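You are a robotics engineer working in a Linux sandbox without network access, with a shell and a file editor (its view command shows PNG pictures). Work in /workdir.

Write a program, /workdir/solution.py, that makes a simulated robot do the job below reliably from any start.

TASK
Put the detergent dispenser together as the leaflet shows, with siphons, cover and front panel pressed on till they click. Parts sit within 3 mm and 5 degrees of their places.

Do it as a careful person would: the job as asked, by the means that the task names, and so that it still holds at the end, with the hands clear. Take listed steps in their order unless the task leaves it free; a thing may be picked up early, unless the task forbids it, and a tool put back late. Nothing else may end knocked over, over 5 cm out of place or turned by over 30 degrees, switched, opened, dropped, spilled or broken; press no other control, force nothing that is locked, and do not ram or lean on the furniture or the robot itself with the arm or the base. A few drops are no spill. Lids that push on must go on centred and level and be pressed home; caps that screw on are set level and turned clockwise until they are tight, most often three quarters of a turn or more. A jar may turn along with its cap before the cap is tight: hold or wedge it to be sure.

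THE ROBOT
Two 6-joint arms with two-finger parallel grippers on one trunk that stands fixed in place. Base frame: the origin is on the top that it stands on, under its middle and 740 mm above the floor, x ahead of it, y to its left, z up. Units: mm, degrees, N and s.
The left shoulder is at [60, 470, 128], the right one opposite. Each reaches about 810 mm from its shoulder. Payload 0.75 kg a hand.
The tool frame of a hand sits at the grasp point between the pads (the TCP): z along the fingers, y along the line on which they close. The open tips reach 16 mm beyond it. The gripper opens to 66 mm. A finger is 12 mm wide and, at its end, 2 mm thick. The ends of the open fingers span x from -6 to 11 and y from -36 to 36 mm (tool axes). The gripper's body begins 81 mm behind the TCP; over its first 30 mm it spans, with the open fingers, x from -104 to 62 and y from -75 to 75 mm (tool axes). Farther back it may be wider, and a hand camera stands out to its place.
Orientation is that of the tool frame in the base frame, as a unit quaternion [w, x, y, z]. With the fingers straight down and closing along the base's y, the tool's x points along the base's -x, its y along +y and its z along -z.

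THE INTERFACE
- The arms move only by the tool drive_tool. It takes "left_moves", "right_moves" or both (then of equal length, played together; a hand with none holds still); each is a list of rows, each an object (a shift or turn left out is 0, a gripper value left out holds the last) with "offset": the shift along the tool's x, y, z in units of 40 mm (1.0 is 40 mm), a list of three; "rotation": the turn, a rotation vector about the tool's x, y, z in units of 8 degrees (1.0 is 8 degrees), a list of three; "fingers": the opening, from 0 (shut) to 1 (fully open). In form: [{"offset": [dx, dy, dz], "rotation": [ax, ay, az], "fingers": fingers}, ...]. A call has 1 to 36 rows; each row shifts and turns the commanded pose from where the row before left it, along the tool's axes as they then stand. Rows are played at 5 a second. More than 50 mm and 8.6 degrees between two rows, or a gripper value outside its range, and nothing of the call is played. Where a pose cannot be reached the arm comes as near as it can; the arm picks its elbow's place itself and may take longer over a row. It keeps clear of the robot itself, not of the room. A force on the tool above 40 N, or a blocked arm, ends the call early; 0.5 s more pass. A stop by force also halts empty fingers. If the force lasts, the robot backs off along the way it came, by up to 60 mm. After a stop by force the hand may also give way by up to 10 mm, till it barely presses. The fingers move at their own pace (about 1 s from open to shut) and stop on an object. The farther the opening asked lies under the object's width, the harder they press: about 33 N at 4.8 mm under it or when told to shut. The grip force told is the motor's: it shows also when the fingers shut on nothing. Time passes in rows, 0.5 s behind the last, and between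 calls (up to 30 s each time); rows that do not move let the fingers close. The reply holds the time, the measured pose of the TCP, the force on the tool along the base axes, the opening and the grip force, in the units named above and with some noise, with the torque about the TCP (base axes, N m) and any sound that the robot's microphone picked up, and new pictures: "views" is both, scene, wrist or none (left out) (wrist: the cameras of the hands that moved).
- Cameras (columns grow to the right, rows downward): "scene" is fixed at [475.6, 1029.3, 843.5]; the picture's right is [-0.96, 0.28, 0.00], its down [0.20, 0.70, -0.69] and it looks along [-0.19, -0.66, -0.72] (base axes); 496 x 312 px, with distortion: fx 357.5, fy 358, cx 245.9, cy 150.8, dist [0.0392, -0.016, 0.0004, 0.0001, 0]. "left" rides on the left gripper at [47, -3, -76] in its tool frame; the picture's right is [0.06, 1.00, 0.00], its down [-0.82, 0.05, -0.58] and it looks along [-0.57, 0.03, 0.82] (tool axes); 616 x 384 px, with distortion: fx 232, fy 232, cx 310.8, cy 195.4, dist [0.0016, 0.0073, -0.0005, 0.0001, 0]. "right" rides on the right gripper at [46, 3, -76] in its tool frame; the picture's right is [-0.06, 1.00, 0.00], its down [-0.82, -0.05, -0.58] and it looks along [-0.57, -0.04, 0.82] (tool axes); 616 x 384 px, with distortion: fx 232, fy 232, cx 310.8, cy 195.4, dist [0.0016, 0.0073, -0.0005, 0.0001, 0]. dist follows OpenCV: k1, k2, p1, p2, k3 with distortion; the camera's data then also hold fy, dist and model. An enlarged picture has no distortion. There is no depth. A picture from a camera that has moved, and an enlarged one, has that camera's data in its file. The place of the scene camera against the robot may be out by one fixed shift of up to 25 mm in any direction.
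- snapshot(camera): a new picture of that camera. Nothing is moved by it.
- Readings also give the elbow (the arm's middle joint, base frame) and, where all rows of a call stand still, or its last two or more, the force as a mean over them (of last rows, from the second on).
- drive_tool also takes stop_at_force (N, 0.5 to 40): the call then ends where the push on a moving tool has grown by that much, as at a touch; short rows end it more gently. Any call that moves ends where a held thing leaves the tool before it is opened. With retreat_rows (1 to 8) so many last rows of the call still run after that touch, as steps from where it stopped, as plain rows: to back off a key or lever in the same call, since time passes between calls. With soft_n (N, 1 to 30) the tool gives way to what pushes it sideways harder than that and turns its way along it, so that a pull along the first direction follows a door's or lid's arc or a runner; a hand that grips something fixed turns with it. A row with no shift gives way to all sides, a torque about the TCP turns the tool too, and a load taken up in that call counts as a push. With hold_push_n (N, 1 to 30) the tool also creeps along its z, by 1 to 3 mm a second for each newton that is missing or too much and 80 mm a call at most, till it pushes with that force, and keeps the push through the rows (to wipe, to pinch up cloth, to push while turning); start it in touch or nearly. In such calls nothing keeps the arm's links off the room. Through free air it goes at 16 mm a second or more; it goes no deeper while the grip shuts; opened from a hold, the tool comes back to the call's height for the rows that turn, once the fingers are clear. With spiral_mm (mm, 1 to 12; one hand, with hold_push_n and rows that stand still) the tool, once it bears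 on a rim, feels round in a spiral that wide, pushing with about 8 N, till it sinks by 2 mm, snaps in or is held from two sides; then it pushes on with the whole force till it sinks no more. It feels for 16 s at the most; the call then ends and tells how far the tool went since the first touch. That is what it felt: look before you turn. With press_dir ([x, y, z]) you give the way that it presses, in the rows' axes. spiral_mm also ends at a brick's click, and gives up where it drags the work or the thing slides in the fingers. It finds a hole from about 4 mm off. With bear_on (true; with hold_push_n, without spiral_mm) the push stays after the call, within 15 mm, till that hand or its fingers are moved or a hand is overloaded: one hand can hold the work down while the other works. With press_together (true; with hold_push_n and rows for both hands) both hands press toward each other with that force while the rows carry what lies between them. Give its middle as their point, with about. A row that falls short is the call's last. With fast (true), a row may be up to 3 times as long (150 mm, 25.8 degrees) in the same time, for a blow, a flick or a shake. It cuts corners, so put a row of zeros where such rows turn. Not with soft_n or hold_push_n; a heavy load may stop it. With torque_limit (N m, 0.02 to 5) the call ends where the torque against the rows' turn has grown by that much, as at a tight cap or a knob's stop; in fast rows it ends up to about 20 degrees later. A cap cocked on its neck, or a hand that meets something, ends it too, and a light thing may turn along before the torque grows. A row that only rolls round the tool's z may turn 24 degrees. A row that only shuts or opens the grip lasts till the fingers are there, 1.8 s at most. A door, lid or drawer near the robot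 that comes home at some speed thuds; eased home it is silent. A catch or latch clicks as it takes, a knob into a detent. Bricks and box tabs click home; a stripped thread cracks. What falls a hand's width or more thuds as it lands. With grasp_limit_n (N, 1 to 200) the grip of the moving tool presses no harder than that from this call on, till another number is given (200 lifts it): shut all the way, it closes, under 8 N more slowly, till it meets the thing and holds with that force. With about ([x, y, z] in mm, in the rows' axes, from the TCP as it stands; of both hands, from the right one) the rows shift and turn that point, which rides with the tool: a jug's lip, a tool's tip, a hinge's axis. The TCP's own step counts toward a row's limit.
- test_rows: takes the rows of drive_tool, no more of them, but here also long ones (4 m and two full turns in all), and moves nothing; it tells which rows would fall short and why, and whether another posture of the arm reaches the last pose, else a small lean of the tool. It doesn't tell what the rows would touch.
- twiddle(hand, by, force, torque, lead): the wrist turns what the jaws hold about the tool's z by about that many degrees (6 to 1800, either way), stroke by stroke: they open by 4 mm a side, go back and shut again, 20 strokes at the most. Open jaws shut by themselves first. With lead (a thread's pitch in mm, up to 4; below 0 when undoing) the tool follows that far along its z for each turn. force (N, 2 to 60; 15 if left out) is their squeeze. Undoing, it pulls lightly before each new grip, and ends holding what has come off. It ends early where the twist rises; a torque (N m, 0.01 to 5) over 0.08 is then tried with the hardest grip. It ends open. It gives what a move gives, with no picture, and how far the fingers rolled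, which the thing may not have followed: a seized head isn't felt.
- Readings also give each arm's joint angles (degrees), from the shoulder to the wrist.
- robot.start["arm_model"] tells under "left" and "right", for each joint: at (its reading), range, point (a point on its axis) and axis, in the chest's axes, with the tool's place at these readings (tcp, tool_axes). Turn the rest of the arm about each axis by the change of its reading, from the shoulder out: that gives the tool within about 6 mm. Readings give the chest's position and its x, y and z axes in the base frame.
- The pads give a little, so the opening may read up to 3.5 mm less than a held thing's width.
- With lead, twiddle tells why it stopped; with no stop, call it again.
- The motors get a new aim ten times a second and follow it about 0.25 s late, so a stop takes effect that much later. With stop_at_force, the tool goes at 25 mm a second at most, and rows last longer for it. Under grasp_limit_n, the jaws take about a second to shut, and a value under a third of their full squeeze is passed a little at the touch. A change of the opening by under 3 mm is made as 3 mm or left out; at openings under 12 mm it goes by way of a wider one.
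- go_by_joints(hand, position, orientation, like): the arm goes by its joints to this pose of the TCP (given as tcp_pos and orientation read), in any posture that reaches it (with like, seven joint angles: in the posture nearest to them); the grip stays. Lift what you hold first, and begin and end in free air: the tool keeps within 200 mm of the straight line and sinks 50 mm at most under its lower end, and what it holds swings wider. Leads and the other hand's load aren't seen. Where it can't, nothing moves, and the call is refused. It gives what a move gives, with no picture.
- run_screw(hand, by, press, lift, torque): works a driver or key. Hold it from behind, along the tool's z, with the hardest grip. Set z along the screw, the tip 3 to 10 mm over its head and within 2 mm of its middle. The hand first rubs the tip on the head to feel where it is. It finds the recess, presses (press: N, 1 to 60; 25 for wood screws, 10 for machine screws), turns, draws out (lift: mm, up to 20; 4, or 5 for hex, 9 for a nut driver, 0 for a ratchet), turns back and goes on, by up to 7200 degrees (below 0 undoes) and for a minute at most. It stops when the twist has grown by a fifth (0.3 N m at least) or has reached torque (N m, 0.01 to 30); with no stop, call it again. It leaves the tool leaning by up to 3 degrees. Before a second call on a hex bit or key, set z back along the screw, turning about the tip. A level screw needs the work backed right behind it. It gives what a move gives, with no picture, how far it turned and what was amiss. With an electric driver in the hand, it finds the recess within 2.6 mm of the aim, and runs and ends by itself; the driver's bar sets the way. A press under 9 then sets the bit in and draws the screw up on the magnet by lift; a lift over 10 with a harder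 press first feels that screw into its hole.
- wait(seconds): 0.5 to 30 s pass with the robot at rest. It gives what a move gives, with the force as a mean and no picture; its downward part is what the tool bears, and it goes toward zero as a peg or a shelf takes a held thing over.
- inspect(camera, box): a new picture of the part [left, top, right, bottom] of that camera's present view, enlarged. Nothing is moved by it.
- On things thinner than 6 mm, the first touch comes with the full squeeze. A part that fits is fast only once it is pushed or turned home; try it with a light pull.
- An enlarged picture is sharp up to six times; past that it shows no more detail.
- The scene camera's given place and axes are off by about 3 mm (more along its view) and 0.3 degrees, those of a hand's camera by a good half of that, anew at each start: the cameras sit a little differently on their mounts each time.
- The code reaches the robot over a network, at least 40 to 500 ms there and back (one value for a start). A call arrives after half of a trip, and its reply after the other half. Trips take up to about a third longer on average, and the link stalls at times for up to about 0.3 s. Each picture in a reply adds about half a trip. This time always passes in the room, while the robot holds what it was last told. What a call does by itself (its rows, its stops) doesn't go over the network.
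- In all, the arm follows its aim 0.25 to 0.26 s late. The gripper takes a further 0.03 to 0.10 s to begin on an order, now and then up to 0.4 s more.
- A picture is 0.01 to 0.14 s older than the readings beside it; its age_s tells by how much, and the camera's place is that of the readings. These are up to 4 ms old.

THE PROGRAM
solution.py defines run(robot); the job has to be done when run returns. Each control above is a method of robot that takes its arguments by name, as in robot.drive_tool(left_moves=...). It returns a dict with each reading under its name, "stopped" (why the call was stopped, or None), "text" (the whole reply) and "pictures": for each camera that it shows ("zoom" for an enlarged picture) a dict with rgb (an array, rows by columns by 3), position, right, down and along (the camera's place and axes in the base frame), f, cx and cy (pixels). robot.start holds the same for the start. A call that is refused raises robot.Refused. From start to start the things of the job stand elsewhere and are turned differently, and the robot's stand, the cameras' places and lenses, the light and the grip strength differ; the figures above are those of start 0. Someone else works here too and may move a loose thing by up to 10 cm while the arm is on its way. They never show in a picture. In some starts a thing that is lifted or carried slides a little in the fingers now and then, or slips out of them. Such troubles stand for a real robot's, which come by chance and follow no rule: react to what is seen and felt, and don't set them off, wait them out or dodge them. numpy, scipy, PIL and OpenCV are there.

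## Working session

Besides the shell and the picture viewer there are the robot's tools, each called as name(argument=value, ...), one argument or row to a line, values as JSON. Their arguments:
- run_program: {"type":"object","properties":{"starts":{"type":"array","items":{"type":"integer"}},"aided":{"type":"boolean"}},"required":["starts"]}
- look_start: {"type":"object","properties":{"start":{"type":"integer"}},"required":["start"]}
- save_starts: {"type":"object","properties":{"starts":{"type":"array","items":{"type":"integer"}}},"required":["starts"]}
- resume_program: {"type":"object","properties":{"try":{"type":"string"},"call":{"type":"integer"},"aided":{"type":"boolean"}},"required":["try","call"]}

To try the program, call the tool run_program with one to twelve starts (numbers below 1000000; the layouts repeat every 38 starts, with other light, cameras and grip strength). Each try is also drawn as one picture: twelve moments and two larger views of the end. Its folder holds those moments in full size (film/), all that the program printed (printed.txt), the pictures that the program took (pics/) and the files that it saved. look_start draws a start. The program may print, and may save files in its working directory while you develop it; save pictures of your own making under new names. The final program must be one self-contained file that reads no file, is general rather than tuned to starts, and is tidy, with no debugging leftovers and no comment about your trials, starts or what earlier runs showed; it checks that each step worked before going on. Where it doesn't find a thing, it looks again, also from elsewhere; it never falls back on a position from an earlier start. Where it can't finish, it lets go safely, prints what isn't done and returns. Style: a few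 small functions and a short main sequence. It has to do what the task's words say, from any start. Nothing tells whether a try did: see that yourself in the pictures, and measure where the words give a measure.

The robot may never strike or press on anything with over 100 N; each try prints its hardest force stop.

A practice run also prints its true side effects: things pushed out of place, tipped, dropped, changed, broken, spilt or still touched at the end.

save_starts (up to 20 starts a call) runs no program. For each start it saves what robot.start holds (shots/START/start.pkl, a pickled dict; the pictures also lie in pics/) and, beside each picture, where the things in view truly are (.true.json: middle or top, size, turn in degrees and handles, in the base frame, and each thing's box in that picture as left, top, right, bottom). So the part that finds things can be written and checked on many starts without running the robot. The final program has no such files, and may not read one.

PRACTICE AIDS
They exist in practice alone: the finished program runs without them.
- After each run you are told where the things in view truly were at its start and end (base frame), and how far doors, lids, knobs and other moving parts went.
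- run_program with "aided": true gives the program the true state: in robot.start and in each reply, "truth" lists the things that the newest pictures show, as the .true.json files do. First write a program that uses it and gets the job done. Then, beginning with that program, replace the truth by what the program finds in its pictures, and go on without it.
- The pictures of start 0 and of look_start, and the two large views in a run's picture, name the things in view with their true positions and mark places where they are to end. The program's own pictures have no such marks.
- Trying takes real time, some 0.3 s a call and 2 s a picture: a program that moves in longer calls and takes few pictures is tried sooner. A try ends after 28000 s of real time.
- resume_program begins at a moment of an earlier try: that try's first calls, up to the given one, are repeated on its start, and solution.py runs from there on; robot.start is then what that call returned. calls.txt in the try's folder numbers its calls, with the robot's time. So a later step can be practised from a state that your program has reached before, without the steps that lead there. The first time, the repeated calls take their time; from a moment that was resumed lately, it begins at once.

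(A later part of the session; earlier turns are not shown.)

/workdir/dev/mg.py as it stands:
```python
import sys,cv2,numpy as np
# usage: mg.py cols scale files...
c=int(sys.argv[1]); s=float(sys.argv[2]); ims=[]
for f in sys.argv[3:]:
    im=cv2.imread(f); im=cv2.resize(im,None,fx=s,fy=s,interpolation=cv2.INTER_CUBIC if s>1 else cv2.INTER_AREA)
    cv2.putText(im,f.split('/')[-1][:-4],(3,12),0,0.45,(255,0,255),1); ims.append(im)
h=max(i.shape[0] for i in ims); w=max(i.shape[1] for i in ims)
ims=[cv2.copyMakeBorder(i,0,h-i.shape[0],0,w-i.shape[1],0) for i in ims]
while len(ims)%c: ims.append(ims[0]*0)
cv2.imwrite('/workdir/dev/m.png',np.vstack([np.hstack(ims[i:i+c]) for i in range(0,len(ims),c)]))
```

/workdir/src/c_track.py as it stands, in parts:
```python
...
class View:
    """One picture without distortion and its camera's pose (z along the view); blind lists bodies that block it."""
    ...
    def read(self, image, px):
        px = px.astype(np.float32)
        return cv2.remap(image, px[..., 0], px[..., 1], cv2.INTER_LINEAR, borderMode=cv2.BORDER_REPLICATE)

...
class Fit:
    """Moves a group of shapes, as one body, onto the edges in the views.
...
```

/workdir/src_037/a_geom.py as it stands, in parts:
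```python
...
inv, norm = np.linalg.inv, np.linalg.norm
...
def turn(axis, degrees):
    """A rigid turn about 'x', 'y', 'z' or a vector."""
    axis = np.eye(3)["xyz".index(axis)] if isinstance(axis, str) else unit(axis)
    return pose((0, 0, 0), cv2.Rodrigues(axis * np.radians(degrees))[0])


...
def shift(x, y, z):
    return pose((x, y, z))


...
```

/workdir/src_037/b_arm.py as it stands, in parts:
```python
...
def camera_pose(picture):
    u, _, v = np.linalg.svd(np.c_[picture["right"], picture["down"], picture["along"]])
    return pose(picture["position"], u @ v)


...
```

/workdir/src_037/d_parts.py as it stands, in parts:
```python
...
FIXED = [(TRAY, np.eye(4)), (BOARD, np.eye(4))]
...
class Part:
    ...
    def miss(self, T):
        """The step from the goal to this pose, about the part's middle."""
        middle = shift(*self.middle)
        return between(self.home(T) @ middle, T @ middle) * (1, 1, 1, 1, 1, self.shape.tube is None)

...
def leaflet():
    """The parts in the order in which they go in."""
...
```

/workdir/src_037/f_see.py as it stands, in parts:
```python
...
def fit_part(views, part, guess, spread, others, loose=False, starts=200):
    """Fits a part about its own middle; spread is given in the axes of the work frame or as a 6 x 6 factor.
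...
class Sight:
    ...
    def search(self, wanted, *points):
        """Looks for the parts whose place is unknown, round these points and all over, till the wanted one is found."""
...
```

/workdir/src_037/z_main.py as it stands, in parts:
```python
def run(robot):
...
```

run_program(
  starts=[1000,1001,1002,1003,1004,1005,1006,1007,1008,1009,1010,1011],
)

```text
start 1000: the program ran to its end; ended at 941 s after 546 calls; force stops 0; side effects: none; picture: runs/038_start1000/film.png
truly, at the start (base frame, mm): long divider middle [516.0, 382.0, 35.0], turned -45.0 degrees; liquid baffle middle [467.0, 332.0, 38.0], turned -45.0 degrees; softener insert middle [309.0, 47.0, 31.0], turned 135.0 degrees; bleach insert middle [207.0, 84.0, 31.0], turned -39.0 degrees; softener siphon middle [173.0, 194.0, 29.0], turned -135.0 degrees; bleach siphon middle [153.0, 150.0, 19.0], turned -45.0 degrees; insert cover middle [148.0, 14.0, 24.0], turned -135.0 degrees; front panel middle [579.0, 458.0, 25.0], turned -58.0 degrees; detergent dispenser middle [356.0, 224.0, 37.0], turned -135.0 degrees; grey work board middle [343.0, 237.0, 12.0], turned -135.0 degrees
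truly, at the end (base frame, mm): long divider middle [355.0, 212.0, 39.0], turned -45.0 degrees; liquid baffle middle [387.0, 245.0, 42.0], turned -135.0 degrees; softener insert middle [296.0, 217.0, 35.0], turned -135.0 degrees; bleach insert middle [360.0, 153.0, 35.0], turned 45.0 degrees; softener siphon middle [296.0, 217.0, 37.0], turned -62.0 degrees; bleach siphon middle [360.0, 153.0, 37.0], turned 173.0 degrees; insert cover middle [329.0, 186.0, 71.0], turned 45.0 degrees; front panel middle [279.0, 300.0, 48.0], turned -135.0 degrees; detergent dispenser middle [357.0, 223.0, 37.0], turned -135.0 degrees; grey work board middle [343.0, 237.0, 12.0], turned -135.0 degrees; dispenser leaflet middle [572.0, 69.0, 133.0], turned -136.0 degrees
The dispenser is put together.

start 1001: the program ran to its end; ended at 905 s after 514 calls; force stops 0; side effects: none; picture: runs/038_start1001/film.png
truly, at the start (base frame, mm): long divider middle [435.0, 393.0, 28.0], turned 135.0 degrees; liquid baffle middle [430.0, 366.0, 38.0], turned -45.0 degrees; softener insert middle [238.0, 64.0, 31.0], turned 174.0 degrees; bleach insert middle [184.0, 141.0, 31.0], turned -135.0 degrees; softener siphon middle [138.0, 230.0, 29.0], turned -135.0 degrees; bleach siphon middle [95.0, 187.0, 29.0], turned -135.0 degrees; insert cover middle [113.0, 49.0, 24.0], turned -135.0 degrees; front panel middle [533.0, 469.0, 47.0], turned 135.0 degrees; detergent dispenser middle [321.0, 259.0, 37.0], turned -135.0 degrees; grey work board middle [308.0, 272.0, 12.0], turned -135.0 degrees; dispenser leaflet middle [526.0, 106.0, 133.0], turned -137.0 degrees
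truly, at the end (base frame, mm): long divider middle [321.0, 249.0, 39.0], turned -45.0 degrees; liquid baffle middle [353.0, 282.0, 42.0], turned -135.0 degrees; softener insert middle [263.0, 253.0, 35.0], turned -135.0 degrees; bleach insert middle [326.0, 189.0, 35.0], turned 45.0 degrees; softener siphon middle [263.0, 253.0, 37.0], turned 9.0 degrees; bleach siphon middle [326.0, 189.0, 37.0], turned -79.0 degrees; insert cover middle [294.0, 222.0, 71.0], turned -135.0 degrees; front panel middle [244.0, 336.0, 48.0], turned -135.0 degrees; detergent dispenser middle [322.0, 259.0, 37.0], turned -135.0 degrees; grey work board middle [308.0, 272.0, 12.0], turned -135.0 degrees; dispenser leaflet middle [526.0, 106.0, 133.0], turned -137.0 degrees
softener insert: the fingers met something before the softener insert; looking again
The dispenser is put together.

start 1002: the program ran to its end; ended at 798 s after 463 calls; force stops 0; side effects: none; picture: runs/038_start1002/film.png
truly, at the start (base frame, mm): long divider middle [516.0, 382.0, 35.0], turned -45.0 degrees; liquid baffle middle [467.0, 332.0, 38.0], turned -45.0 degrees; softener insert middle [283.0, 42.0, 31.0], turned -135.0 degrees; bleach insert middle [227.0, 131.0, 31.0], turned -27.0 degrees; softener siphon middle [173.0, 194.0, 29.0], turned -135.0 degrees; bleach siphon middle [131.0, 152.0, 29.0], turned -135.0 degrees; insert cover middle [148.0, 14.0, 24.0], turned -135.0 degrees; front panel middle [591.0, 464.0, 25.0], turned -23.0 degrees; detergent dispenser middle [356.0, 224.0, 37.0], turned -135.0 degrees; grey work board middle [343.0, 237.0, 12.0], turned -135.0 degrees
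truly, at the end (base frame, mm): long divider middle [356.0, 213.0, 39.0], turned -45.0 degrees; liquid baffle middle [389.0, 246.0, 42.0], turned -135.0 degrees; softener insert middle [297.0, 217.0, 35.0], turned 45.0 degrees; bleach insert middle [362.0, 153.0, 35.0], turned 45.0 degrees; softener siphon middle [297.0, 217.0, 37.0], turned -130.0 degrees; bleach siphon middle [362.0, 153.0, 37.0], turned 23.0 degrees; insert cover middle [329.0, 186.0, 71.0], turned 45.0 degrees; front panel middle [280.0, 300.0, 48.0], turned -135.0 degrees; detergent dispenser middle [357.0, 223.0, 37.0], turned -135.0 degrees; grey work board middle [343.0, 237.0, 12.0], turned -135.0 degrees; dispenser leaflet middle [526.0, 48.0, 133.0], turned -135.0 degrees
The dispenser is put together.

start 1003: the program ran to its end; ended at 1165 s after 544 calls; force stops 0; side effects: none; picture: runs/038_start1003/film.png
truly, at the start (base frame, mm): long divider middle [481.0, 417.0, 35.0], turned -45.0 degrees; liquid baffle middle [431.0, 368.0, 38.0], turned -45.0 degrees; softener insert middle [281.0, 75.0, 31.0], turned -26.0 degrees; bleach insert middle [184.0, 141.0, 31.0], turned -135.0 degrees; softener siphon middle [161.0, 229.0, 19.0], turned -109.0 degrees; bleach siphon middle [95.0, 187.0, 29.0], turned -135.0 degrees; insert cover middle [113.0, 49.0, 24.0], turned -135.0 degrees; front panel middle [575.0, 521.0, 24.0], turned 62.0 degrees; detergent dispenser middle [321.0, 259.0, 37.0], turned -135.0 degrees; grey work board middle [308.0, 272.0, 12.0], turned -135.0 degrees
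truly, at the end (base frame, mm): long divider middle [320.0, 248.0, 39.0], turned -45.0 degrees; liquid baffle middle [353.0, 280.0, 42.0], turned -135.0 degrees; softener insert middle [262.0, 253.0, 35.0], turned 45.0 degrees; bleach insert middle [326.0, 188.0, 35.0], turned -135.0 degrees; softener siphon middle [262.0, 253.0, 37.0], turned 53.0 degrees; bleach siphon middle [326.0, 188.0, 37.0], turned -49.0 degrees; insert cover middle [293.0, 222.0, 71.0], turned -135.0 degrees; front panel middle [244.0, 335.0, 48.0], turned -135.0 degrees; detergent dispenser middle [321.0, 258.0, 37.0], turned -135.0 degrees; grey work board middle [308.0, 272.0, 12.0], turned -135.0 degrees; dispenser leaflet middle [502.0, 78.0, 133.0], turned -135.0 degrees
The dispenser is put together.

start 1004: the program ran to its end; ended at 879 s after 491 calls; force stops 0; side effects: none; picture: runs/038_start1004/film.png
truly, at the start (base frame, mm): long divider middle [516.0, 382.0, 35.0], turned -45.0 degrees; liquid baffle middle [467.0, 332.0, 38.0], turned -45.0 degrees; softener insert middle [307.0, 27.0, 31.0], turned -107.0 degrees; bleach insert middle [231.0, 138.0, 31.0], turned 167.0 degrees; softener siphon middle [173.0, 194.0, 29.0], turned -135.0 degrees; bleach siphon middle [131.0, 152.0, 29.0], turned -135.0 degrees; insert cover middle [148.0, 14.0, 24.0], turned -135.0 degrees; front panel middle [606.0, 487.0, 24.0], turned -156.0 degrees; detergent dispenser middle [356.0, 224.0, 37.0], turned -135.0 degrees; grey work board middle [343.0, 237.0, 12.0], turned -135.0 degrees
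truly, at the end (base frame, mm): long divider middle [355.0, 212.0, 39.0], turned -45.0 degrees; liquid baffle middle [388.0, 245.0, 42.0], turned -135.0 degrees; softener insert middle [297.0, 218.0, 35.0], turned -134.0 degrees; bleach insert middle [361.0, 153.0, 35.0], turned -135.0 degrees; softener siphon middle [297.0, 218.0, 37.0], turned -157.0 degrees; bleach siphon middle [361.0, 153.0, 37.0], turned 145.0 degrees; insert cover middle [329.0, 186.0, 71.0], turned 45.0 degrees; front panel middle [280.0, 300.0, 48.0], turned -135.0 degrees; detergent dispenser middle [357.0, 223.0, 37.0], turned -135.0 degrees; grey work board middle [343.0, 237.0, 12.0], turned -135.0 degrees; dispenser leaflet middle [526.0, 16.0, 133.0], turned -134.0 degrees
The dispenser is put together.

start 1005: the program ran to its end; ended at 816 s after 462 calls; force stops 0; side effects: none; picture: runs/038_start1005/film.png
truly, at the start (base frame, mm): long divider middle [516.0, 382.0, 35.0], turned -45.0 degrees; liquid baffle middle [467.0, 332.0, 38.0], turned -45.0 degrees; softener insert middle [320.0, 59.0, 31.0], turned -39.0 degrees; bleach insert middle [219.0, 106.0, 31.0], turned -135.0 degrees; softener siphon middle [173.0, 194.0, 29.0], turned -135.0 degrees; bleach siphon middle [131.0, 152.0, 29.0], turned -135.0 degrees; insert cover middle [148.0, 14.0, 24.0], turned -135.0 degrees; front panel middle [595.0, 482.0, 25.0], turned -116.0 degrees; detergent dispenser middle [356.0, 224.0, 37.0], turned -135.0 degrees; grey work board middle [343.0, 237.0, 12.0], turned -135.0 degrees
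truly, at the end (base frame, mm): long divider middle [355.0, 213.0, 39.0], turned -45.0 degrees; liquid baffle middle [388.0, 246.0, 42.0], turned -135.0 degrees; softener insert middle [299.0, 218.0, 35.0], turned 45.0 degrees; bleach insert middle [361.0, 154.0, 35.0], turned 45.0 degrees; bleach siphon middle [361.0, 154.0, 37.0], turned 167.0 degrees; insert cover middle [329.0, 186.0, 71.0], turned 45.0 degrees; front panel middle [279.0, 300.0, 48.0], turned -135.0 degrees; detergent dispenser middle [357.0, 223.0, 37.0], turned -135.0 degrees; grey work board middle [343.0, 237.0, 12.0], turned -135.0 degrees; dispenser leaflet middle [475.0, -33.0, 133.0], turned -136.0 degrees
The dispenser is put together.

start 1006: the program ran to its end; ended at 988 s after 526 calls; force stops 0; side effects: none; picture: runs/038_start1006/film.png
truly, at the start (base frame, mm): long divider middle [516.0, 382.0, 35.0], turned -45.0 degrees; liquid baffle middle [467.0, 332.0, 38.0], turned -45.0 degrees; softener insert middle [289.0, 28.0, 31.0], turned 21.0 degrees; bleach insert middle [221.0, 151.0, 31.0], turned 51.0 degrees; softener siphon middle [144.0, 191.0, 19.0], turned 5.0 degrees; bleach siphon middle [131.0, 152.0, 29.0], turned -135.0 degrees; insert cover middle [148.0, 14.0, 24.0], turned -135.0 degrees; front panel middle [568.0, 434.0, 47.0], turned 135.0 degrees; detergent dispenser middle [356.0, 224.0, 37.0], turned -135.0 degrees; grey work board middle [343.0, 237.0, 12.0], turned -135.0 degrees; dispenser leaflet middle [556.0, 64.0, 133.0], turned -135.0 degrees
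truly, at the end (base frame, mm): long divider middle [356.0, 213.0, 39.0], turned 135.0 degrees; liquid baffle middle [389.0, 245.0, 42.0], turned -135.0 degrees; softener insert middle [298.0, 216.0, 35.0], turned -135.0 degrees; bleach insert middle [361.0, 154.0, 35.0], turned -135.0 degrees; bleach siphon middle [361.0, 154.0, 37.0], turned -143.0 degrees; insert cover middle [329.0, 186.0, 71.0], turned 45.0 degrees; front panel middle [280.0, 300.0, 48.0], turned -135.0 degrees; detergent dispenser middle [357.0, 223.0, 37.0], turned -135.0 degrees; grey work board middle [343.0, 237.0, 12.0], turned -135.0 degrees; dispenser leaflet middle [556.0, 64.0, 133.0], turned -135.0 degrees
bleach insert: the fingers missed the bleach insert; looking again
The dispenser is put together.

start 1007: the program ran to its end; ended at 933 s after 536 calls; force stops 0; side effects: none; picture: runs/038_start1007/film.png
truly, at the start (base frame, mm): long divider middle [516.0, 382.0, 35.0], turned -45.0 degrees; liquid baffle middle [467.0, 332.0, 38.0], turned -45.0 degrees; softener insert middle [321.0, 37.0, 31.0], turned 57.0 degrees; bleach insert middle [227.0, 138.0, 31.0], turned 11.0 degrees; softener siphon middle [173.0, 194.0, 29.0], turned -135.0 degrees; bleach siphon middle [151.0, 159.0, 19.0], turned -151.0 degrees; insert cover middle [148.0, 14.0, 24.0], turned -135.0 degrees; front panel middle [609.0, 460.0, 25.0], turned -111.0 degrees; detergent dispenser middle [356.0, 224.0, 37.0], turned -135.0 degrees; grey work board middle [343.0, 237.0, 12.0], turned -135.0 degrees
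truly, at the end (base frame, mm): long divider middle [356.0, 213.0, 39.0], turned -45.0 degrees; liquid baffle middle [388.0, 245.0, 42.0], turned -135.0 degrees; softener insert middle [298.0, 217.0, 35.0], turned -135.0 degrees; bleach insert middle [362.0, 153.0, 35.0], turned 45.0 degrees; bleach siphon middle [362.0, 153.0, 37.0], turned 138.0 degrees; insert cover middle [329.0, 186.0, 71.0], turned -135.0 degrees; front panel middle [279.0, 300.0, 48.0], turned -135.0 degrees; detergent dispenser middle [357.0, 223.0, 37.0], turned -135.0 degrees; grey work board middle [343.0, 237.0, 12.0], turned -135.0 degrees; dispenser leaflet middle [534.0, 34.0, 133.0], turned -136.0 degrees
The dispenser is put together.

start 1008: the program ran to its end; ended at 910 s after 524 calls; force stops 0; side effects: none; picture: runs/038_start1008/film.png
truly, at the start (base frame, mm): long divider middle [447.0, 386.0, 21.0], turned 139.0 degrees; liquid baffle middle [465.0, 331.0, 38.0], turned -45.0 degrees; softener insert middle [274.0, 55.0, 31.0], turned -117.0 degrees; bleach insert middle [209.0, 137.0, 31.0], turned -21.0 degrees; softener siphon middle [173.0, 194.0, 29.0], turned -135.0 degrees; bleach siphon middle [131.0, 152.0, 29.0], turned -135.0 degrees; insert cover middle [148.0, 14.0, 24.0], turned -135.0 degrees; front panel middle [555.0, 432.0, 25.0], turned -32.0 degrees; detergent dispenser middle [356.0, 224.0, 37.0], turned -135.0 degrees; grey work board middle [343.0, 237.0, 12.0], turned -135.0 degrees
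truly, at the end (base frame, mm): long divider middle [355.0, 212.0, 39.0], turned -45.0 degrees; liquid baffle middle [387.0, 245.0, 42.0], turned -135.0 degrees; softener insert middle [297.0, 216.0, 35.0], turned -135.0 degrees; bleach insert middle [361.0, 152.0, 35.0], turned 45.0 degrees; bleach siphon middle [361.0, 152.0, 37.0], turned -140.0 degrees; insert cover middle [328.0, 186.0, 71.0], turned 45.0 degrees; front panel middle [279.0, 299.0, 48.0], turned -135.0 degrees; detergent dispenser middle [356.0, 222.0, 37.0], turned -135.0 degrees; grey work board middle [343.0, 237.0, 12.0], turned -135.0 degrees; dispenser leaflet middle [563.0, 56.0, 133.0], turned -133.0 degrees
softener insert: the softener insert isn't where it was expected; looking again
The dispenser is put together.

start 1009: the program ran to its end; ended at 842 s after 437 calls; force stops 0; side effects: none; picture: runs/038_start1009/film.png
truly, at the start (base frame, mm): long divider middle [516.0, 382.0, 35.0], turned -45.0 degrees; liquid baffle middle [467.0, 332.0, 38.0], turned -45.0 degrees; softener insert middle [297.0, 68.0, 31.0], turned -18.0 degrees; bleach insert middle [192.0, 117.0, 31.0], turned -88.0 degrees; softener siphon middle [173.0, 194.0, 29.0], turned -135.0 degrees; bleach siphon middle [131.0, 152.0, 29.0], turned -135.0 degrees; insert cover middle [148.0, 14.0, 24.0], turned -135.0 degrees; front panel middle [568.0, 434.0, 47.0], turned 135.0 degrees; detergent dispenser middle [356.0, 224.0, 37.0], turned -135.0 degrees; grey work board middle [343.0, 237.0, 12.0], turned -135.0 degrees
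truly, at the end (base frame, mm): long divider middle [355.0, 212.0, 39.0], turned -45.0 degrees; liquid baffle middle [388.0, 244.0, 42.0], turned -135.0 degrees; softener insert middle [296.0, 217.0, 35.0], turned 45.0 degrees; bleach insert middle [360.0, 153.0, 35.0], turned 45.0 degrees; softener siphon middle [296.0, 217.0, 37.0], turned 15.0 degrees; bleach siphon middle [360.0, 153.0, 37.0], turned -12.0 degrees; insert cover middle [328.0, 186.0, 71.0], turned 45.0 degrees; front panel middle [279.0, 299.0, 48.0], turned -135.0 degrees; detergent dispenser middle [356.0, 222.0, 37.0], turned -135.0 degrees; grey work board middle [343.0, 237.0, 12.0], turned -135.0 degrees; dispenser leaflet middle [552.0, 50.0, 133.0], turned -138.0 degrees
The dispenser is put together.

start 1010: the program ran to its end; ended at 894 s after 460 calls; force stops 0; side effects: none; picture: runs/038_start1010/film.png
truly, at the start (base frame, mm): long divider middle [516.0, 382.0, 35.0], turned -45.0 degrees; liquid baffle middle [467.0, 332.0, 38.0], turned -45.0 degrees; softener insert middle [290.0, 28.0, 31.0], turned 69.0 degrees; bleach insert middle [219.0, 106.0, 31.0], turned -135.0 degrees; softener siphon middle [164.0, 199.0, 19.0], turned 173.0 degrees; bleach siphon middle [131.0, 152.0, 29.0], turned -135.0 degrees; insert cover middle [148.0, 14.0, 24.0], turned -135.0 degrees; front panel middle [568.0, 434.0, 47.0], turned 135.0 degrees; detergent dispenser middle [356.0, 224.0, 37.0], turned -135.0 degrees; grey work board middle [343.0, 237.0, 12.0], turned -135.0 degrees; dispenser leaflet middle [566.0, 54.0, 133.0], turned -134.0 degrees
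truly, at the end (base frame, mm): long divider middle [355.0, 212.0, 39.0], turned -45.0 degrees; liquid baffle middle [388.0, 245.0, 42.0], turned -135.0 degrees; softener insert middle [297.0, 215.0, 35.0], turned 45.0 degrees; bleach insert middle [361.0, 152.0, 35.0], turned -135.0 degrees; softener siphon middle [297.0, 215.0, 37.0], turned 132.0 degrees; bleach siphon middle [361.0, 152.0, 37.0], turned -154.0 degrees; insert cover middle [329.0, 186.0, 71.0], turned 45.0 degrees; front panel middle [279.0, 299.0, 48.0], turned -135.0 degrees; detergent dispenser middle [356.0, 222.0, 37.0], turned -135.0 degrees; grey work board middle [343.0, 237.0, 12.0], turned -135.0 degrees; dispenser leaflet middle [566.0, 54.0, 133.0], turned -134.0 degrees
The dispenser is put together.

start 1011: the program ran to its end; ended at 1046 s after 603 calls; force stops 0; side effects: none; picture: runs/038_start1011/film.png
truly, at the start (base frame, mm): long divider middle [516.0, 382.0, 35.0], turned -45.0 degrees; liquid baffle middle [467.0, 332.0, 38.0], turned -45.0 degrees; softener insert middle [268.0, 39.0, 31.0], turned -166.0 degrees; bleach insert middle [221.0, 153.0, 31.0], turned -94.0 degrees; softener siphon middle [173.0, 194.0, 29.0], turned -135.0 degrees; bleach siphon middle [131.0, 152.0, 29.0], turned -135.0 degrees; insert cover middle [148.0, 14.0, 24.0], turned -135.0 degrees; front panel middle [611.0, 482.0, 24.0], turned 4.0 degrees; detergent dispenser middle [356.0, 224.0, 37.0], turned -135.0 degrees; grey work board middle [343.0, 237.0, 12.0], turned -135.0 degrees
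truly, at the end (base frame, mm): long divider middle [356.0, 213.0, 39.0], turned -45.0 degrees; liquid baffle middle [388.0, 245.0, 42.0], turned -135.0 degrees; softener insert middle [298.0, 217.0, 35.0], turned 45.0 degrees; bleach insert middle [361.0, 153.0, 35.0], turned 45.0 degrees; bleach siphon middle [361.0, 153.0, 37.0], turned 126.0 degrees; insert cover middle [329.0, 187.0, 71.0], turned 45.0 degrees; front panel middle [280.0, 301.0, 48.0], turned -135.0 degrees; detergent dispenser middle [357.0, 223.0, 37.0], turned -135.0 degrees; grey work board middle [343.0, 237.0, 12.0], turned -135.0 degrees; dispenser leaflet middle [513.0, 12.0, 133.0], turned -138.0 degrees
The dispenser is put together.
```

```bash
cd /workdir; md5sum solution.py; cp solution.py dev/final_038.py; ls runs/038_start1010 runs/038_start1010/film | head -40; tail -3 runs/038_start1010/calls.txt; tail -1 runs/038_start1006/calls.txt runs/038_start1005/calls.txt 2>/dev/null || (tail -n1 runs/038_start1006/calls.txt; tail -n1 runs/038_start1005/calls.txt); f=$(ls shots/*/pics/*scene*.true.json | head -1); echo $f; head -c 1500 $f; echo
```

```text
3871a900afbc7ee15e571ba6e87e7c46  solution.py
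runs/038_start1010:
calls.txt
film
film.png
pics
printed.txt
solution.py

runs/038_start1010/film:
00_0s.png
01_58s.png
02_107s.png
03_143s.png
04_179s.png
05_230s.png
06_288s.png
07_361s.png
08_451s.png
09_597s.png
10_742s.png
11_894s.png
458 883.1 s inspect
459 884.6 s inspect
460 893.4 s drive_tool
526 987.9 s drive_tool
462 815.7 s drive_tool
shots/0/pics/000_scene.true.json
{"time_s": 0.0, "things": [{"name": "long divider", "centre": [516.0, 382.0, 35.0], "size": [193.0, 15.0, 48.0], "yaw": -45.0, "tilt": 0, "foot_top_z": [11.0, 59.0], "box": [136, 169, 195, 205]}, {"name": "liquid baffle", "centre": [467.0, 332.0, 38.0], "size": [87.0, 3.0, 54.0], "yaw": -45.0, "tilt": 0, "foot_top_z": [11.0, 65.0], "box": [167, 161, 193, 180]}, {"name": "softener insert", "centre": [272.0, 46.0, 31.0], "size": [70.0, 52.0, 40.0], "yaw": -153.0, "tilt": 0, "foot_top_z": [11.0, 51.0], "box": [209, 89, 233, 111]}, {"name": "bleach insert", "centre": [219.0, 106.0, 31.0], "size": [70.0, 52.0, 40.0], "yaw": -135.0, "tilt": 0, "foot_top_z": [11.0, 51.0], "box": [229, 97, 251, 120]}, {"name": "softener siphon", "centre": [153.0, 197.0, 19.0], "size": [16.0, 16.0, 35.0], "yaw": -58.0, "tilt": 89, "foot_top_z": [8.0, 30.0], "box": [261, 120, 271, 129]}, {"name": "bleach siphon", "centre": [131.0, 152.0, 29.0], "size": [16.0, 16.0, 35.0], "yaw": -135.0, "tilt": 0, "foot_top_z": [11.0, 46.0], "box": [266, 107, 271, 117]}, {"name": "insert cover", "centre": [148.0, 14.0, 24.0], "size": [78.0, 200.0, 25.0], "yaw": -135.0, "tilt": 0, "foot_top_z": [11.0, 36.0], "box": [224, 79, 280, 106]}, {"name": "front panel", "centre": [611.0, 490.0, 24.0], "size": [190.0, 28.0, 72.0], "yaw": -103.0, "tilt": 87, "foot_top_z": [0.0, 47.0], "box": [114, 198, 154, 269]}, {"name": "detergent dispenser", "centre":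 [356.0, 224.0, 37.0], "size": [178.0, 213.0, 52.0], "yaw": -135.0, "tilt": 0,
```

View /workdir/runs/038_start1010/film.png

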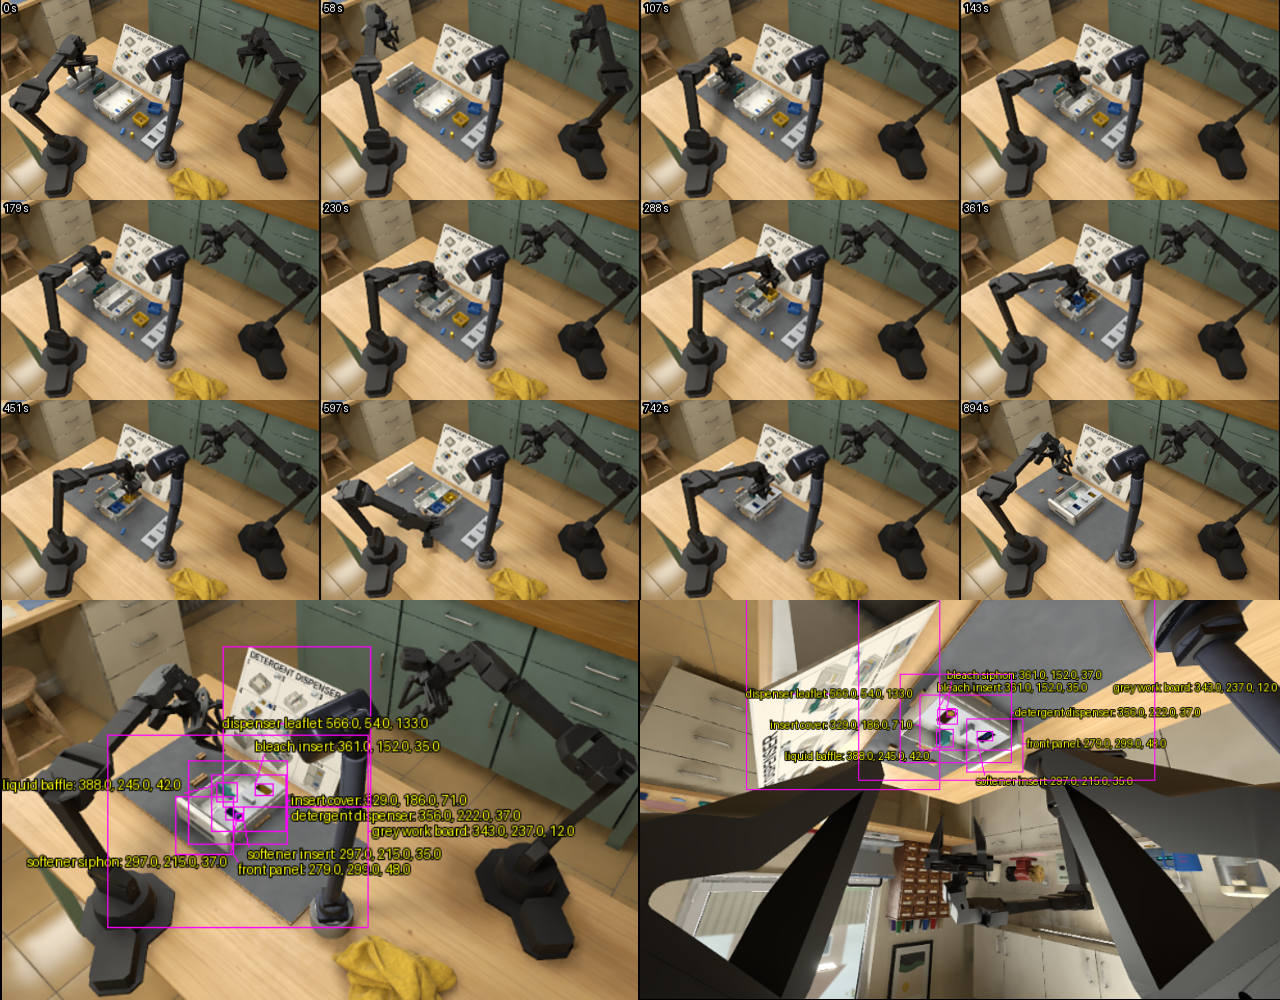

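```bash
cd /workdir; ls runs/038_start1010/pics | wc -l; ls runs/038_start1010/pics | tail -6; cat runs/038_start1010/pics/$(ls runs/038_start1010/pics | grep json | tail -1) | head -c 900; echo; sed -n 1,6p runs/038_start1010/calls.txt; ls runs/038_start1010/pics | head -8
```

```text
264
473_zoom.json
473_zoom.png
503_zoom.json
503_zoom.png
504_zoom.json
504_zoom.png
{"position": [274.5, -269.6, 398.3], "right": [-0.9808, 0.1936, 0.0217], "down": [0.0789, 0.2931, 0.9529], "along": [0.1782, 0.9362, -0.3028], "f": 658.9, "cx": 314.5, "cy": 413.1, "age_s": 0.029}
1 4.3 s drive_tool
2 8.5 s drive_tool
3 8.7 s inspect
4 17.8 s drive_tool
5 20.6 s drive_tool
6 20.9 s inspect
000_left.json
000_left.png
000_right.json
000_right.png
000_scene.json
000_scene.png
004_zoom.json
004_zoom.png
```

```bash
cd /workdir; cat > dev/t53.py <<'E'
# where the inserts sit in the tray after the siphons are pressed, from a try's own pictures
import os
os.environ['OMP_NUM_THREADS']=os.environ['OPENBLAS_NUM_THREADS']='1'
exec(open('/workdir/dev/load.py').read());cv2.setNumThreads(1)
from multiprocessing import Pool
def one(run):
    n=int(run.split('start')[1])%38;b=(308,272) if n in(13,15) else (343,237)
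    W=shift(0,-25,0)@inv(shift(*b,0)@turn('z',-135));P=leaflet();out=[]
    firm=FIXED+[(p.shape,p.goal) for p in P[:2]];loose=[(p.shape,p.goal) for p in P[2:6]]
    for f in sorted(glob.glob('/workdir/runs/%s/pics/*_zoom.json'%run))[::-1]:
        pic=json.load(open(f));cam=W@camera_pose(pic)
        if norm(cam[:2,3]-(46,-45))>110 or cam[2,3]>260: continue
        pic['rgb']=cv2.imread(f[:-4]+'png')[...,::-1].copy();v=View(pic,cam)
        for sp in((14,14,8,4,4,4.),(2,2,2,.6,.6,.6)):
            c=v.camera;fit=Fit([v],[(s,inv(c)@T) for s,T in firm],c,np.array(sp,float),loose,400);v.camera=c@inv(fit.pose)@c
        if fit.match<.36 or fit.seen<250: continue
        sip=fit_part([v],P[5],P[5].goal,np.array([2,2,.3,.3,.3,.3]),firm+loose[:3])
        if sip.match<.35: continue
        r=[]
        for p in P[2:4]:
            g=fit_part([v],p,p.goal,np.array([2,2,.1,.1,.1,1.5]),firm+[(q.shape,q.goal) for q in P[2:6] if q is not p]);m=p.miss(g.pose)
            r.append('%s (%.1f,%.1f)=%.1f yaw %.1f m%.2f'%(p.name[:4],m[0],m[1],norm(m[:2]),m[5],g.match))
        out.append('%s %s tray m%.2f | '%(run[-4:],f[-13:-10],fit.match)+' | '.join(r))
        if len(out)==2: break
    return '\n'.join(out) or run+' no picture'
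if __name__=='__main__':
    for r in Pool(2).imap(one,sys.argv[1:]): print(r,flush=True)
E
time python3 dev/t53.py $(ls runs | grep ^038_)
```

```text
1000 463 tray m0.45 | blea (0.2,1.6)=1.6 yaw 0.0 m0.64 | soft (0.4,0.3)=0.5 yaw 0.0 m0.56
1001 461 tray m0.43 | blea (0.3,2.0)=2.0 yaw 0.1 m0.61 | soft (-0.3,1.8)=1.8 yaw 0.1 m0.58
1002 374 tray m0.39 | blea (-0.0,2.5)=2.5 yaw -0.2 m0.48 | soft (-0.0,0.8)=0.8 yaw 0.0 m0.58
1003 427 tray m0.44 | blea (0.7,2.3)=2.4 yaw 0.0 m0.60 | soft (-0.6,1.0)=1.2 yaw 0.1 m0.59
1004 405 tray m0.43 | blea (0.9,2.6)=2.7 yaw 0.5 m0.58 | soft (-0.2,0.1)=0.3 yaw 0.9 m0.62
1005 381 tray m0.45 | blea (-0.0,1.5)=1.5 yaw -0.0 m0.63 | soft (-1.8,1.6)=2.4 yaw -0.0 m0.57
1006 466 tray m0.46 | blea (-0.8,1.1)=1.4 yaw -0.1 m0.57 | soft (0.2,1.8)=1.8 yaw -0.1 m0.57
1007 449 tray m0.46 | blea (0.1,2.3)=2.3 yaw 0.2 m0.64 | soft (-0.4,2.0)=2.0 yaw 0.0 m0.60
1008 441 tray m0.47 | blea (0.9,2.1)=2.3 yaw 0.2 m0.60 | soft (0.3,1.7)=1.7 yaw -0.2 m0.58
1009 382 tray m0.41 | blea (0.4,0.8)=0.8 yaw -0.1 m0.60 | soft (0.0,0.3)=0.3 yaw 0.1 m0.63
1010 403 tray m0.45 | blea (0.9,2.5)=2.6 yaw 0.0 m0.67 | soft (0.5,2.1)=2.2 yaw 0.0 m0.64
1011 509 tray m0.46 | blea (1.1,2.0)=2.3 yaw -0.1 m0.67 | soft (0.4,1.9)=1.9 yaw -0.1 m0.61
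real	9m35.076s
user	17m56.072s
sys	0m16.354s
```

```bash
cd /workdir; for s in 400 404 406 407 408 409 410 413; do echo "== $s"; python3 - $s <<'E'
import sys,re
L=[re.sub(r' +',' ',l.rstrip()) for l in open('/workdir/runs/037_start%s/log.txt'%sys.argv[1])]
for i,l in enumerate(L):
    if re.search('RESULT .*insert',l): print('  ',re.search(r'RESULT (\w+)',l)[1][:4],'insert miss',re.search(r'\[(.*?)\]',l)[1])
    if re.search('RESULT .*siphon',l):
        f=[x for x in L[:i] if ' fit ' in x][-1];g=[x for x in L[:i] if 'glided' in x][-2:]
        print('  ',re.search(r'RESULT (\w+)',l)[1][:4],'siphon at',re.search(r'\[(.*?)\]',f)[1],'|',' || '.join(re.sub(r' w\d+\.\d','',x.split('glided')[1]) for x in g)[:230])
E
done
```

```text
== 400
   blea insert miss  0.79 1.06 -0.17 -0.19 0.13 0.07
   soft insert miss -0.14 0.48 -0.51 -0.06 -0.22 0.14
   blea siphon at 47.1 45.7 20.  |  left 5.4 off [0.2 0.6 5.4 0.2 0. 0.1] latmax 0.7 12.6:3 9.8:3 5.5:3 5.4:8 5.4:10 5.2:14 5.4:3 ||  left 8.3 off [-0. 0.9 8.3 0.6 0. 0. ] latmax 1.4 9.3:8 9.2:10 9.2:10 9.2:11 9.1:14 8.2:16 8.3:3
   soft siphon at  45.8 -44.3 19.9 |  left 5.6 off [ 0.2 1.4 5.6 0.7 -0.1 0. ] latmax 1.4 17.9:4 13.7:3 9.5:3 6.0:2 5.3:11 5.4:14 5.6:2 ||  left 8.9 off [-0. 1.9 8.9 0.3 0. -0.1] latmax 2.5 9.6:4 9.4:7 9.4:7 9.2:11 9.3:13 8.3:16 8.9:-1
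== 404
   blea insert miss -0.04 0.08 -0.04 -0.18 -0.29 0.54
   soft insert miss  0.12 0.93 -0.36 -0.18 -0.31 0.12
   blea siphon at 45.8 46.4 20.2 |  left 5.7 off [ 0.2 1.6 5.7 0.8 -0.1 0.1] latmax 1.7 10.5:3 6.8:3 5.5:9 5.4:12 5.4:12 5.4:13 5.7:3 ||  left 8.5 off [-0.1 3.2 8.5 1.1 0. 0. ] latmax 3.2 9.5:13 9.4:15 9.3:14 9.2:18 9.2:18 8.2:20 8.5:5
   soft siphon at  45.8 -43.5 19.9 |  left 5.7 off [-0.2 0.8 5.7 0.5 -0. 0. ] latmax 1.0 18.4:3 14.1:3 10.0:4 5.9:4 5.5:12 5.4:16 5.7:4 ||  left 8.4 off [-0.2 1.9 8.4 0.6 -0. -0.4] latmax 2.3 9.3:15 9.3:18 9.2:20 9.2:21 9.1:24 8.0:26 8.4:3
== 406
   blea insert miss  0.21 1.15 0.02 -0.25 0.05 0.08
   soft insert miss  0.64 0.5 -0.26 -0.1 -0.15 0.4 
   blea siphon at 46.5 46. 19.8 |  left 5.4 off [ 0.2 0.9 5.4 0.3 -0.4 0.1] latmax 1.6 17.7:3 12.3:3 7.6:3 5.3:6 5.1:11 5.0:13 5.4:3 ||  left 8.3 off [ 0.3 1.5 8.3 0.5 -0. 0. ] latmax 2.2 9.1:10 8.9:12 8.9:15 8.8:16 8.7:19 7.7:19 8.3:3
   soft siphon at  46.5 -44.8 19.9 |  left 5.7 off [0.1 1.3 5.7 0.5 0. 0. ] latmax 1.3 16.3:4 12.5:3 9.4:3 5.8:3 5.1:9 5.0:13 5.7:0 ||  left 8.5 off [ 0.3 1.4 8.5 0.5 -0.1 0.2] latmax 2.0 9.4:1 9.2:7 9.2:11 9.2:11 9.1:13 8.1:15 8.5:1
== 407
   blea insert miss  0.63 0.68 0.14 -0.21 0.01 0.26
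   soft insert miss -0.25 -0.2 -0.37 -0.62 -0.12 -0.13
   blea siphon at 46.9 46.2 20.1 |  left 5.4 off [-0.2 1.2 5.4 0.4 0. -0.1] latmax 1.2 17.7:4 14.3:4 10.3:3 5.8:3 5.4:8 5.1:12 5.4:2 ||  left 8.3 off [0.4 1.8 8.3 0.6 0.3 0. ] latmax 1.9 9.2:9 9.2:11 9.1:12 9.1:12 9.1:14 8.2:15 8.3:4
   soft siphon at  45.4 -44.9 20.  |  left 5.3 off [ 0.2 1.7 5.3 0.5 -0.1 0. ] latmax 1.7 18.2:4 14.0:3 10.4:4 6.6:4 5.0:11 4.9:13 5.3:2 ||  left 8.3 off [-0.1 1.7 8.3 0.4 -0.3 0.2] latmax 1.7 9.5:-0 9.5:8 9.2:12 9.2:12 8.2:13 8.3:2
== 408
   blea insert miss  0.09 0.97 -0.11 -0.12 -0.17 0.33
   soft insert miss  0.56 0.41 -0.48 -0.03 -0.44 0.45
   blea siphon at 46.6 45.8 19.8 |  left 5.2 off [-0. 1. 5.2 0.3 0.1 0.1] latmax 1.0 17.2:4 13.2:4 8.3:4 5.3:6 5.0:12 4.9:13 5.2:4 ||  left 8.2 off [ 0.1 1.5 8.2 0.7 -0. -0. ] latmax 2.0 9.0:15 8.9:17 8.9:17 8.8:19 8.8:20 7.9:22 8.2:3
   soft siphon at  46.7 -45.3 19.8 |  left 5.0 off [-0.1 0.3 5. 0.2 -0.1 -0.1] latmax 0.7 18.6:3 14.4:4 9.2:3 6.3:4 4.8:9 4.6:13 5.0:1 ||  left 7.7 off [ 0. 1.2 7.7 0.3 -0. 0.1] latmax 1.8 9.0:4 8.7:9 8.8:10 8.6:12 7.4:15 7.7:1
== 409
   blea insert miss  0.14 0.55 -0.05 -0.18 -0.39 0.17
   soft insert miss -0.71 0.71 -0.17 -0.2 -0.49 0.17
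   blea siphon at 46.3 46.8 20.3 |  left 0.4 off [ 0.7 -0.8 0.4 0. -0.4 0.1] latmax 1.4 12.9:4 5.2:4 0.4:4 ||  left 4.3 off [0.4 0.8 4.3 0.7 0.1 0.1] latmax 1.7 10.2:1 6.8:3 5.3:6 5.0:12 4.9:11 4.1:11 4.3:2
   soft siphon at  45. -44.1 19.7 |  left 6.0 off [-0.2 1.7 6. 0.5 -0.1 -0.1] latmax 1.8 17.5:2 14.7:4 10.2:3 6.6:3 5.8:10 5.6:14 6.0:2 ||  left 8.6 off [-0.1 2.4 8.6 1.2 0. 0.1] latmax 2.9 9.8:11 9.6:14 9.6:14 9.5:16 9.3:19 8.3:20 8.6:3
== 410
   blea insert miss  0.95 1.17 0.02 -0.25 0.09 0.09
   soft insert miss  0.61 0.47 -0.14 -0.17 0.01 0.05
   blea siphon at 47.2 46.1 19.8 |  left 5.8 off [ 0.5 0.2 5.8 0.1 0.4 -0.4] latmax 1.5 14.6:4 10.3:4 5.9:4 5.6:9 5.5:11 5.3:14 5.8:0 ||  left 8.5 off [ 0.2 1.8 8.5 0.6 -0. 0. ] latmax 2.1 9.3:15 9.3:16 9.2:16 9.2:19 9.1:20 8.2:22 8.5:2
   soft siphon at  47.1 -44.9 19.6 |  left 0.2 off [-0.6 -0.3 0.2 0.3 0.3 -0.2] latmax 0.7 14.3:3 6.8:4 0.2:4 ||  left 4.4 off [0.1 1.3 4.4 0.6 0. 0. ] latmax 1.3 14.0:4 10.2:4 6.2:4 5.2:9 5.1:11 4.2:13 4.4:2
== 413
   blea insert miss -0.02 0.33 -0.38 -0.17 -0.17 0.18
   soft insert miss  0.57 0.55 -0.46 -0.08 -0.11 0.12
   blea siphon at 46.9 45.3 19.8 |  left -0.6 off [-0. 0.1 -0.6 -0. -0.1 0.1] latmax 0.5 13.4:4 5.9:3 -0.6:4 ||  left 3.9 off [-0.1 0.7 3.9 0.2 0.1 0. ] latmax 1.6 5.3:4 4.7:8 4.7:9 4.6:12 4.4:12 3.6:13 3.9:0
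   soft siphon at  46.4 -45.1 19.7 |  left 5.6 off [0.1 1.5 5.6 0.3 0.1 0.1] latmax 1.5 18.5:3 14.3:3 10.3:4 6.3:3 5.3:11 5.2:12 5.6:2 ||  left 8.7 off [ 0.1 1.6 8.7 0.5 -0.1 -0.1] latmax 1.6 9.7:1 9.4:6 9.2:14 8.4:15 8.7:4
```

```bash
cd /workdir; cat > /tmp/p.py <<'E'
exec(open('/workdir/dev/load.py').read())
for s in(1001,1006,1008):
    b=(308,272) if s%38 in(13,15) else (343,237);W=shift(0,-25,0)@inv(shift(*b,0)@turn('z',-135));row=[]
    for f in sorted(glob.glob('/workdir/runs/038_start%d/pics/*_zoom.json'%s)):
        pic=json.load(open(f));c=W@camera_pose(pic);k=int(f[-13:-10])
        if c[0,3]<360 and c[1,3]<200 and 100<k<300: row.append('%d:(%d,%d,%d)'%(k,*c[:3,3]))
    print(s,' '.join(row))
E
python3 /tmp/p.py
```

```text
1001 104:(-136,-52,181) 105:(-136,-52,181) 117:(-80,13,199) 120:(-79,13,193) 134:(-82,0,181) 150:(-83,15,198) 155:(-84,11,197) 166:(-84,-2,188) 186:(-88,-4,193) 189:(137,-24,184) 190:(137,-24,184) 201:(93,47,194) 202:(93,47,194) 208:(94,49,187) 209:(94,49,187) 225:(95,50,174) 226:(95,50,174) 246:(96,49,178) 247:(96,49,179) 253:(160,101,186) 254:(160,101,186) 263:(199,74,364) 264:(199,74,364) 267:(60,76,336) 268:(60,76,336) 271:(312,-16,407) 272:(312,-16,408) 276:(116,-132,381) 277:(115,-133,381) 280:(-218,-15,397) 281:(-218,-16,397) 284:(-371,-15,363) 285:(-371,-15,363) 289:(181,0,174) 290:(181,0,174)
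1006 101:(-152,-47,180) 102:(-152,-46,180) 114:(-74,20,196) 119:(-74,19,187) 127:(-77,4,178) 148:(-78,4,183) 153:(200,-38,170) 154:(200,-38,170) 165:(150,-49,357) 166:(150,-49,357) 168:(290,-50,326) 169:(290,-50,326) 173:(9,-12,325) 174:(8,-12,325) 179:(238,-10,412) 180:(238,-10,412) 183:(-155,-64,391) 184:(-155,-64,391) 187:(-294,-7,391) 188:(-294,-7,391) 192:(168,-27,171) 193:(168,-27,171) 203:(98,47,184) 204:(98,47,183) 210:(97,48,179) 211:(97,48,179) 219:(97,47,166) 220:(97,47,166) 242:(97,48,170) 243:(97,48,170) 249:(145,105,180) 250:(145,105,180) 261:(97,-42,187) 262:(97,-43,187) 268:(96,-41,180) 269:(96,-41,180) 280:(95,-41,167) 281:(95,-41,167)
1008 102:(22,-5,181) 126:(54,-6,177) 130:(-139,-52,180) 131:(-139,-52,180) 142:(-91,11,194) 145:(-87,12,186) 153:(-88,-2,177) 176:(-89,-2,180) 181:(175,-90,181) 182:(175,-90,181) 192:(83,45,191) 193:(83,45,191) 197:(85,45,185) 198:(85,45,185) 213:(85,45,171) 214:(85,45,171) 236:(86,45,177) 237:(86,45,178) 242:(123,31,179) 243:(123,31,179) 247:(167,51,359) 248:(167,51,359) 250:(29,54,330) 251:(29,54,330) 255:(305,-16,401) 256:(305,-16,401) 259:(219,-96,397) 260:(219,-96,397) 263:(-144,-15,383) 264:(-144,-15,383) 267:(-280,-74,392) 268:(-280,-74,392) 272:(169,36,171) 273:(169,35,171) 280:(85,-44,190) 281:(85,-44,190) 286:(87,-42,183) 287:(87,-41,183) 299:(87,-43,171)
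```

```bash
cd /workdir; r=runs/038_start; python3 dev/mg.py 4 0.62 ${r}1001/pics/{253,254,264,289}_zoom.png ${r}1006/pics/{153,154,166,192}_zoom.png ${r}1008/pics/{242,243,248,272}_zoom.png
```

```text
(no output)
```

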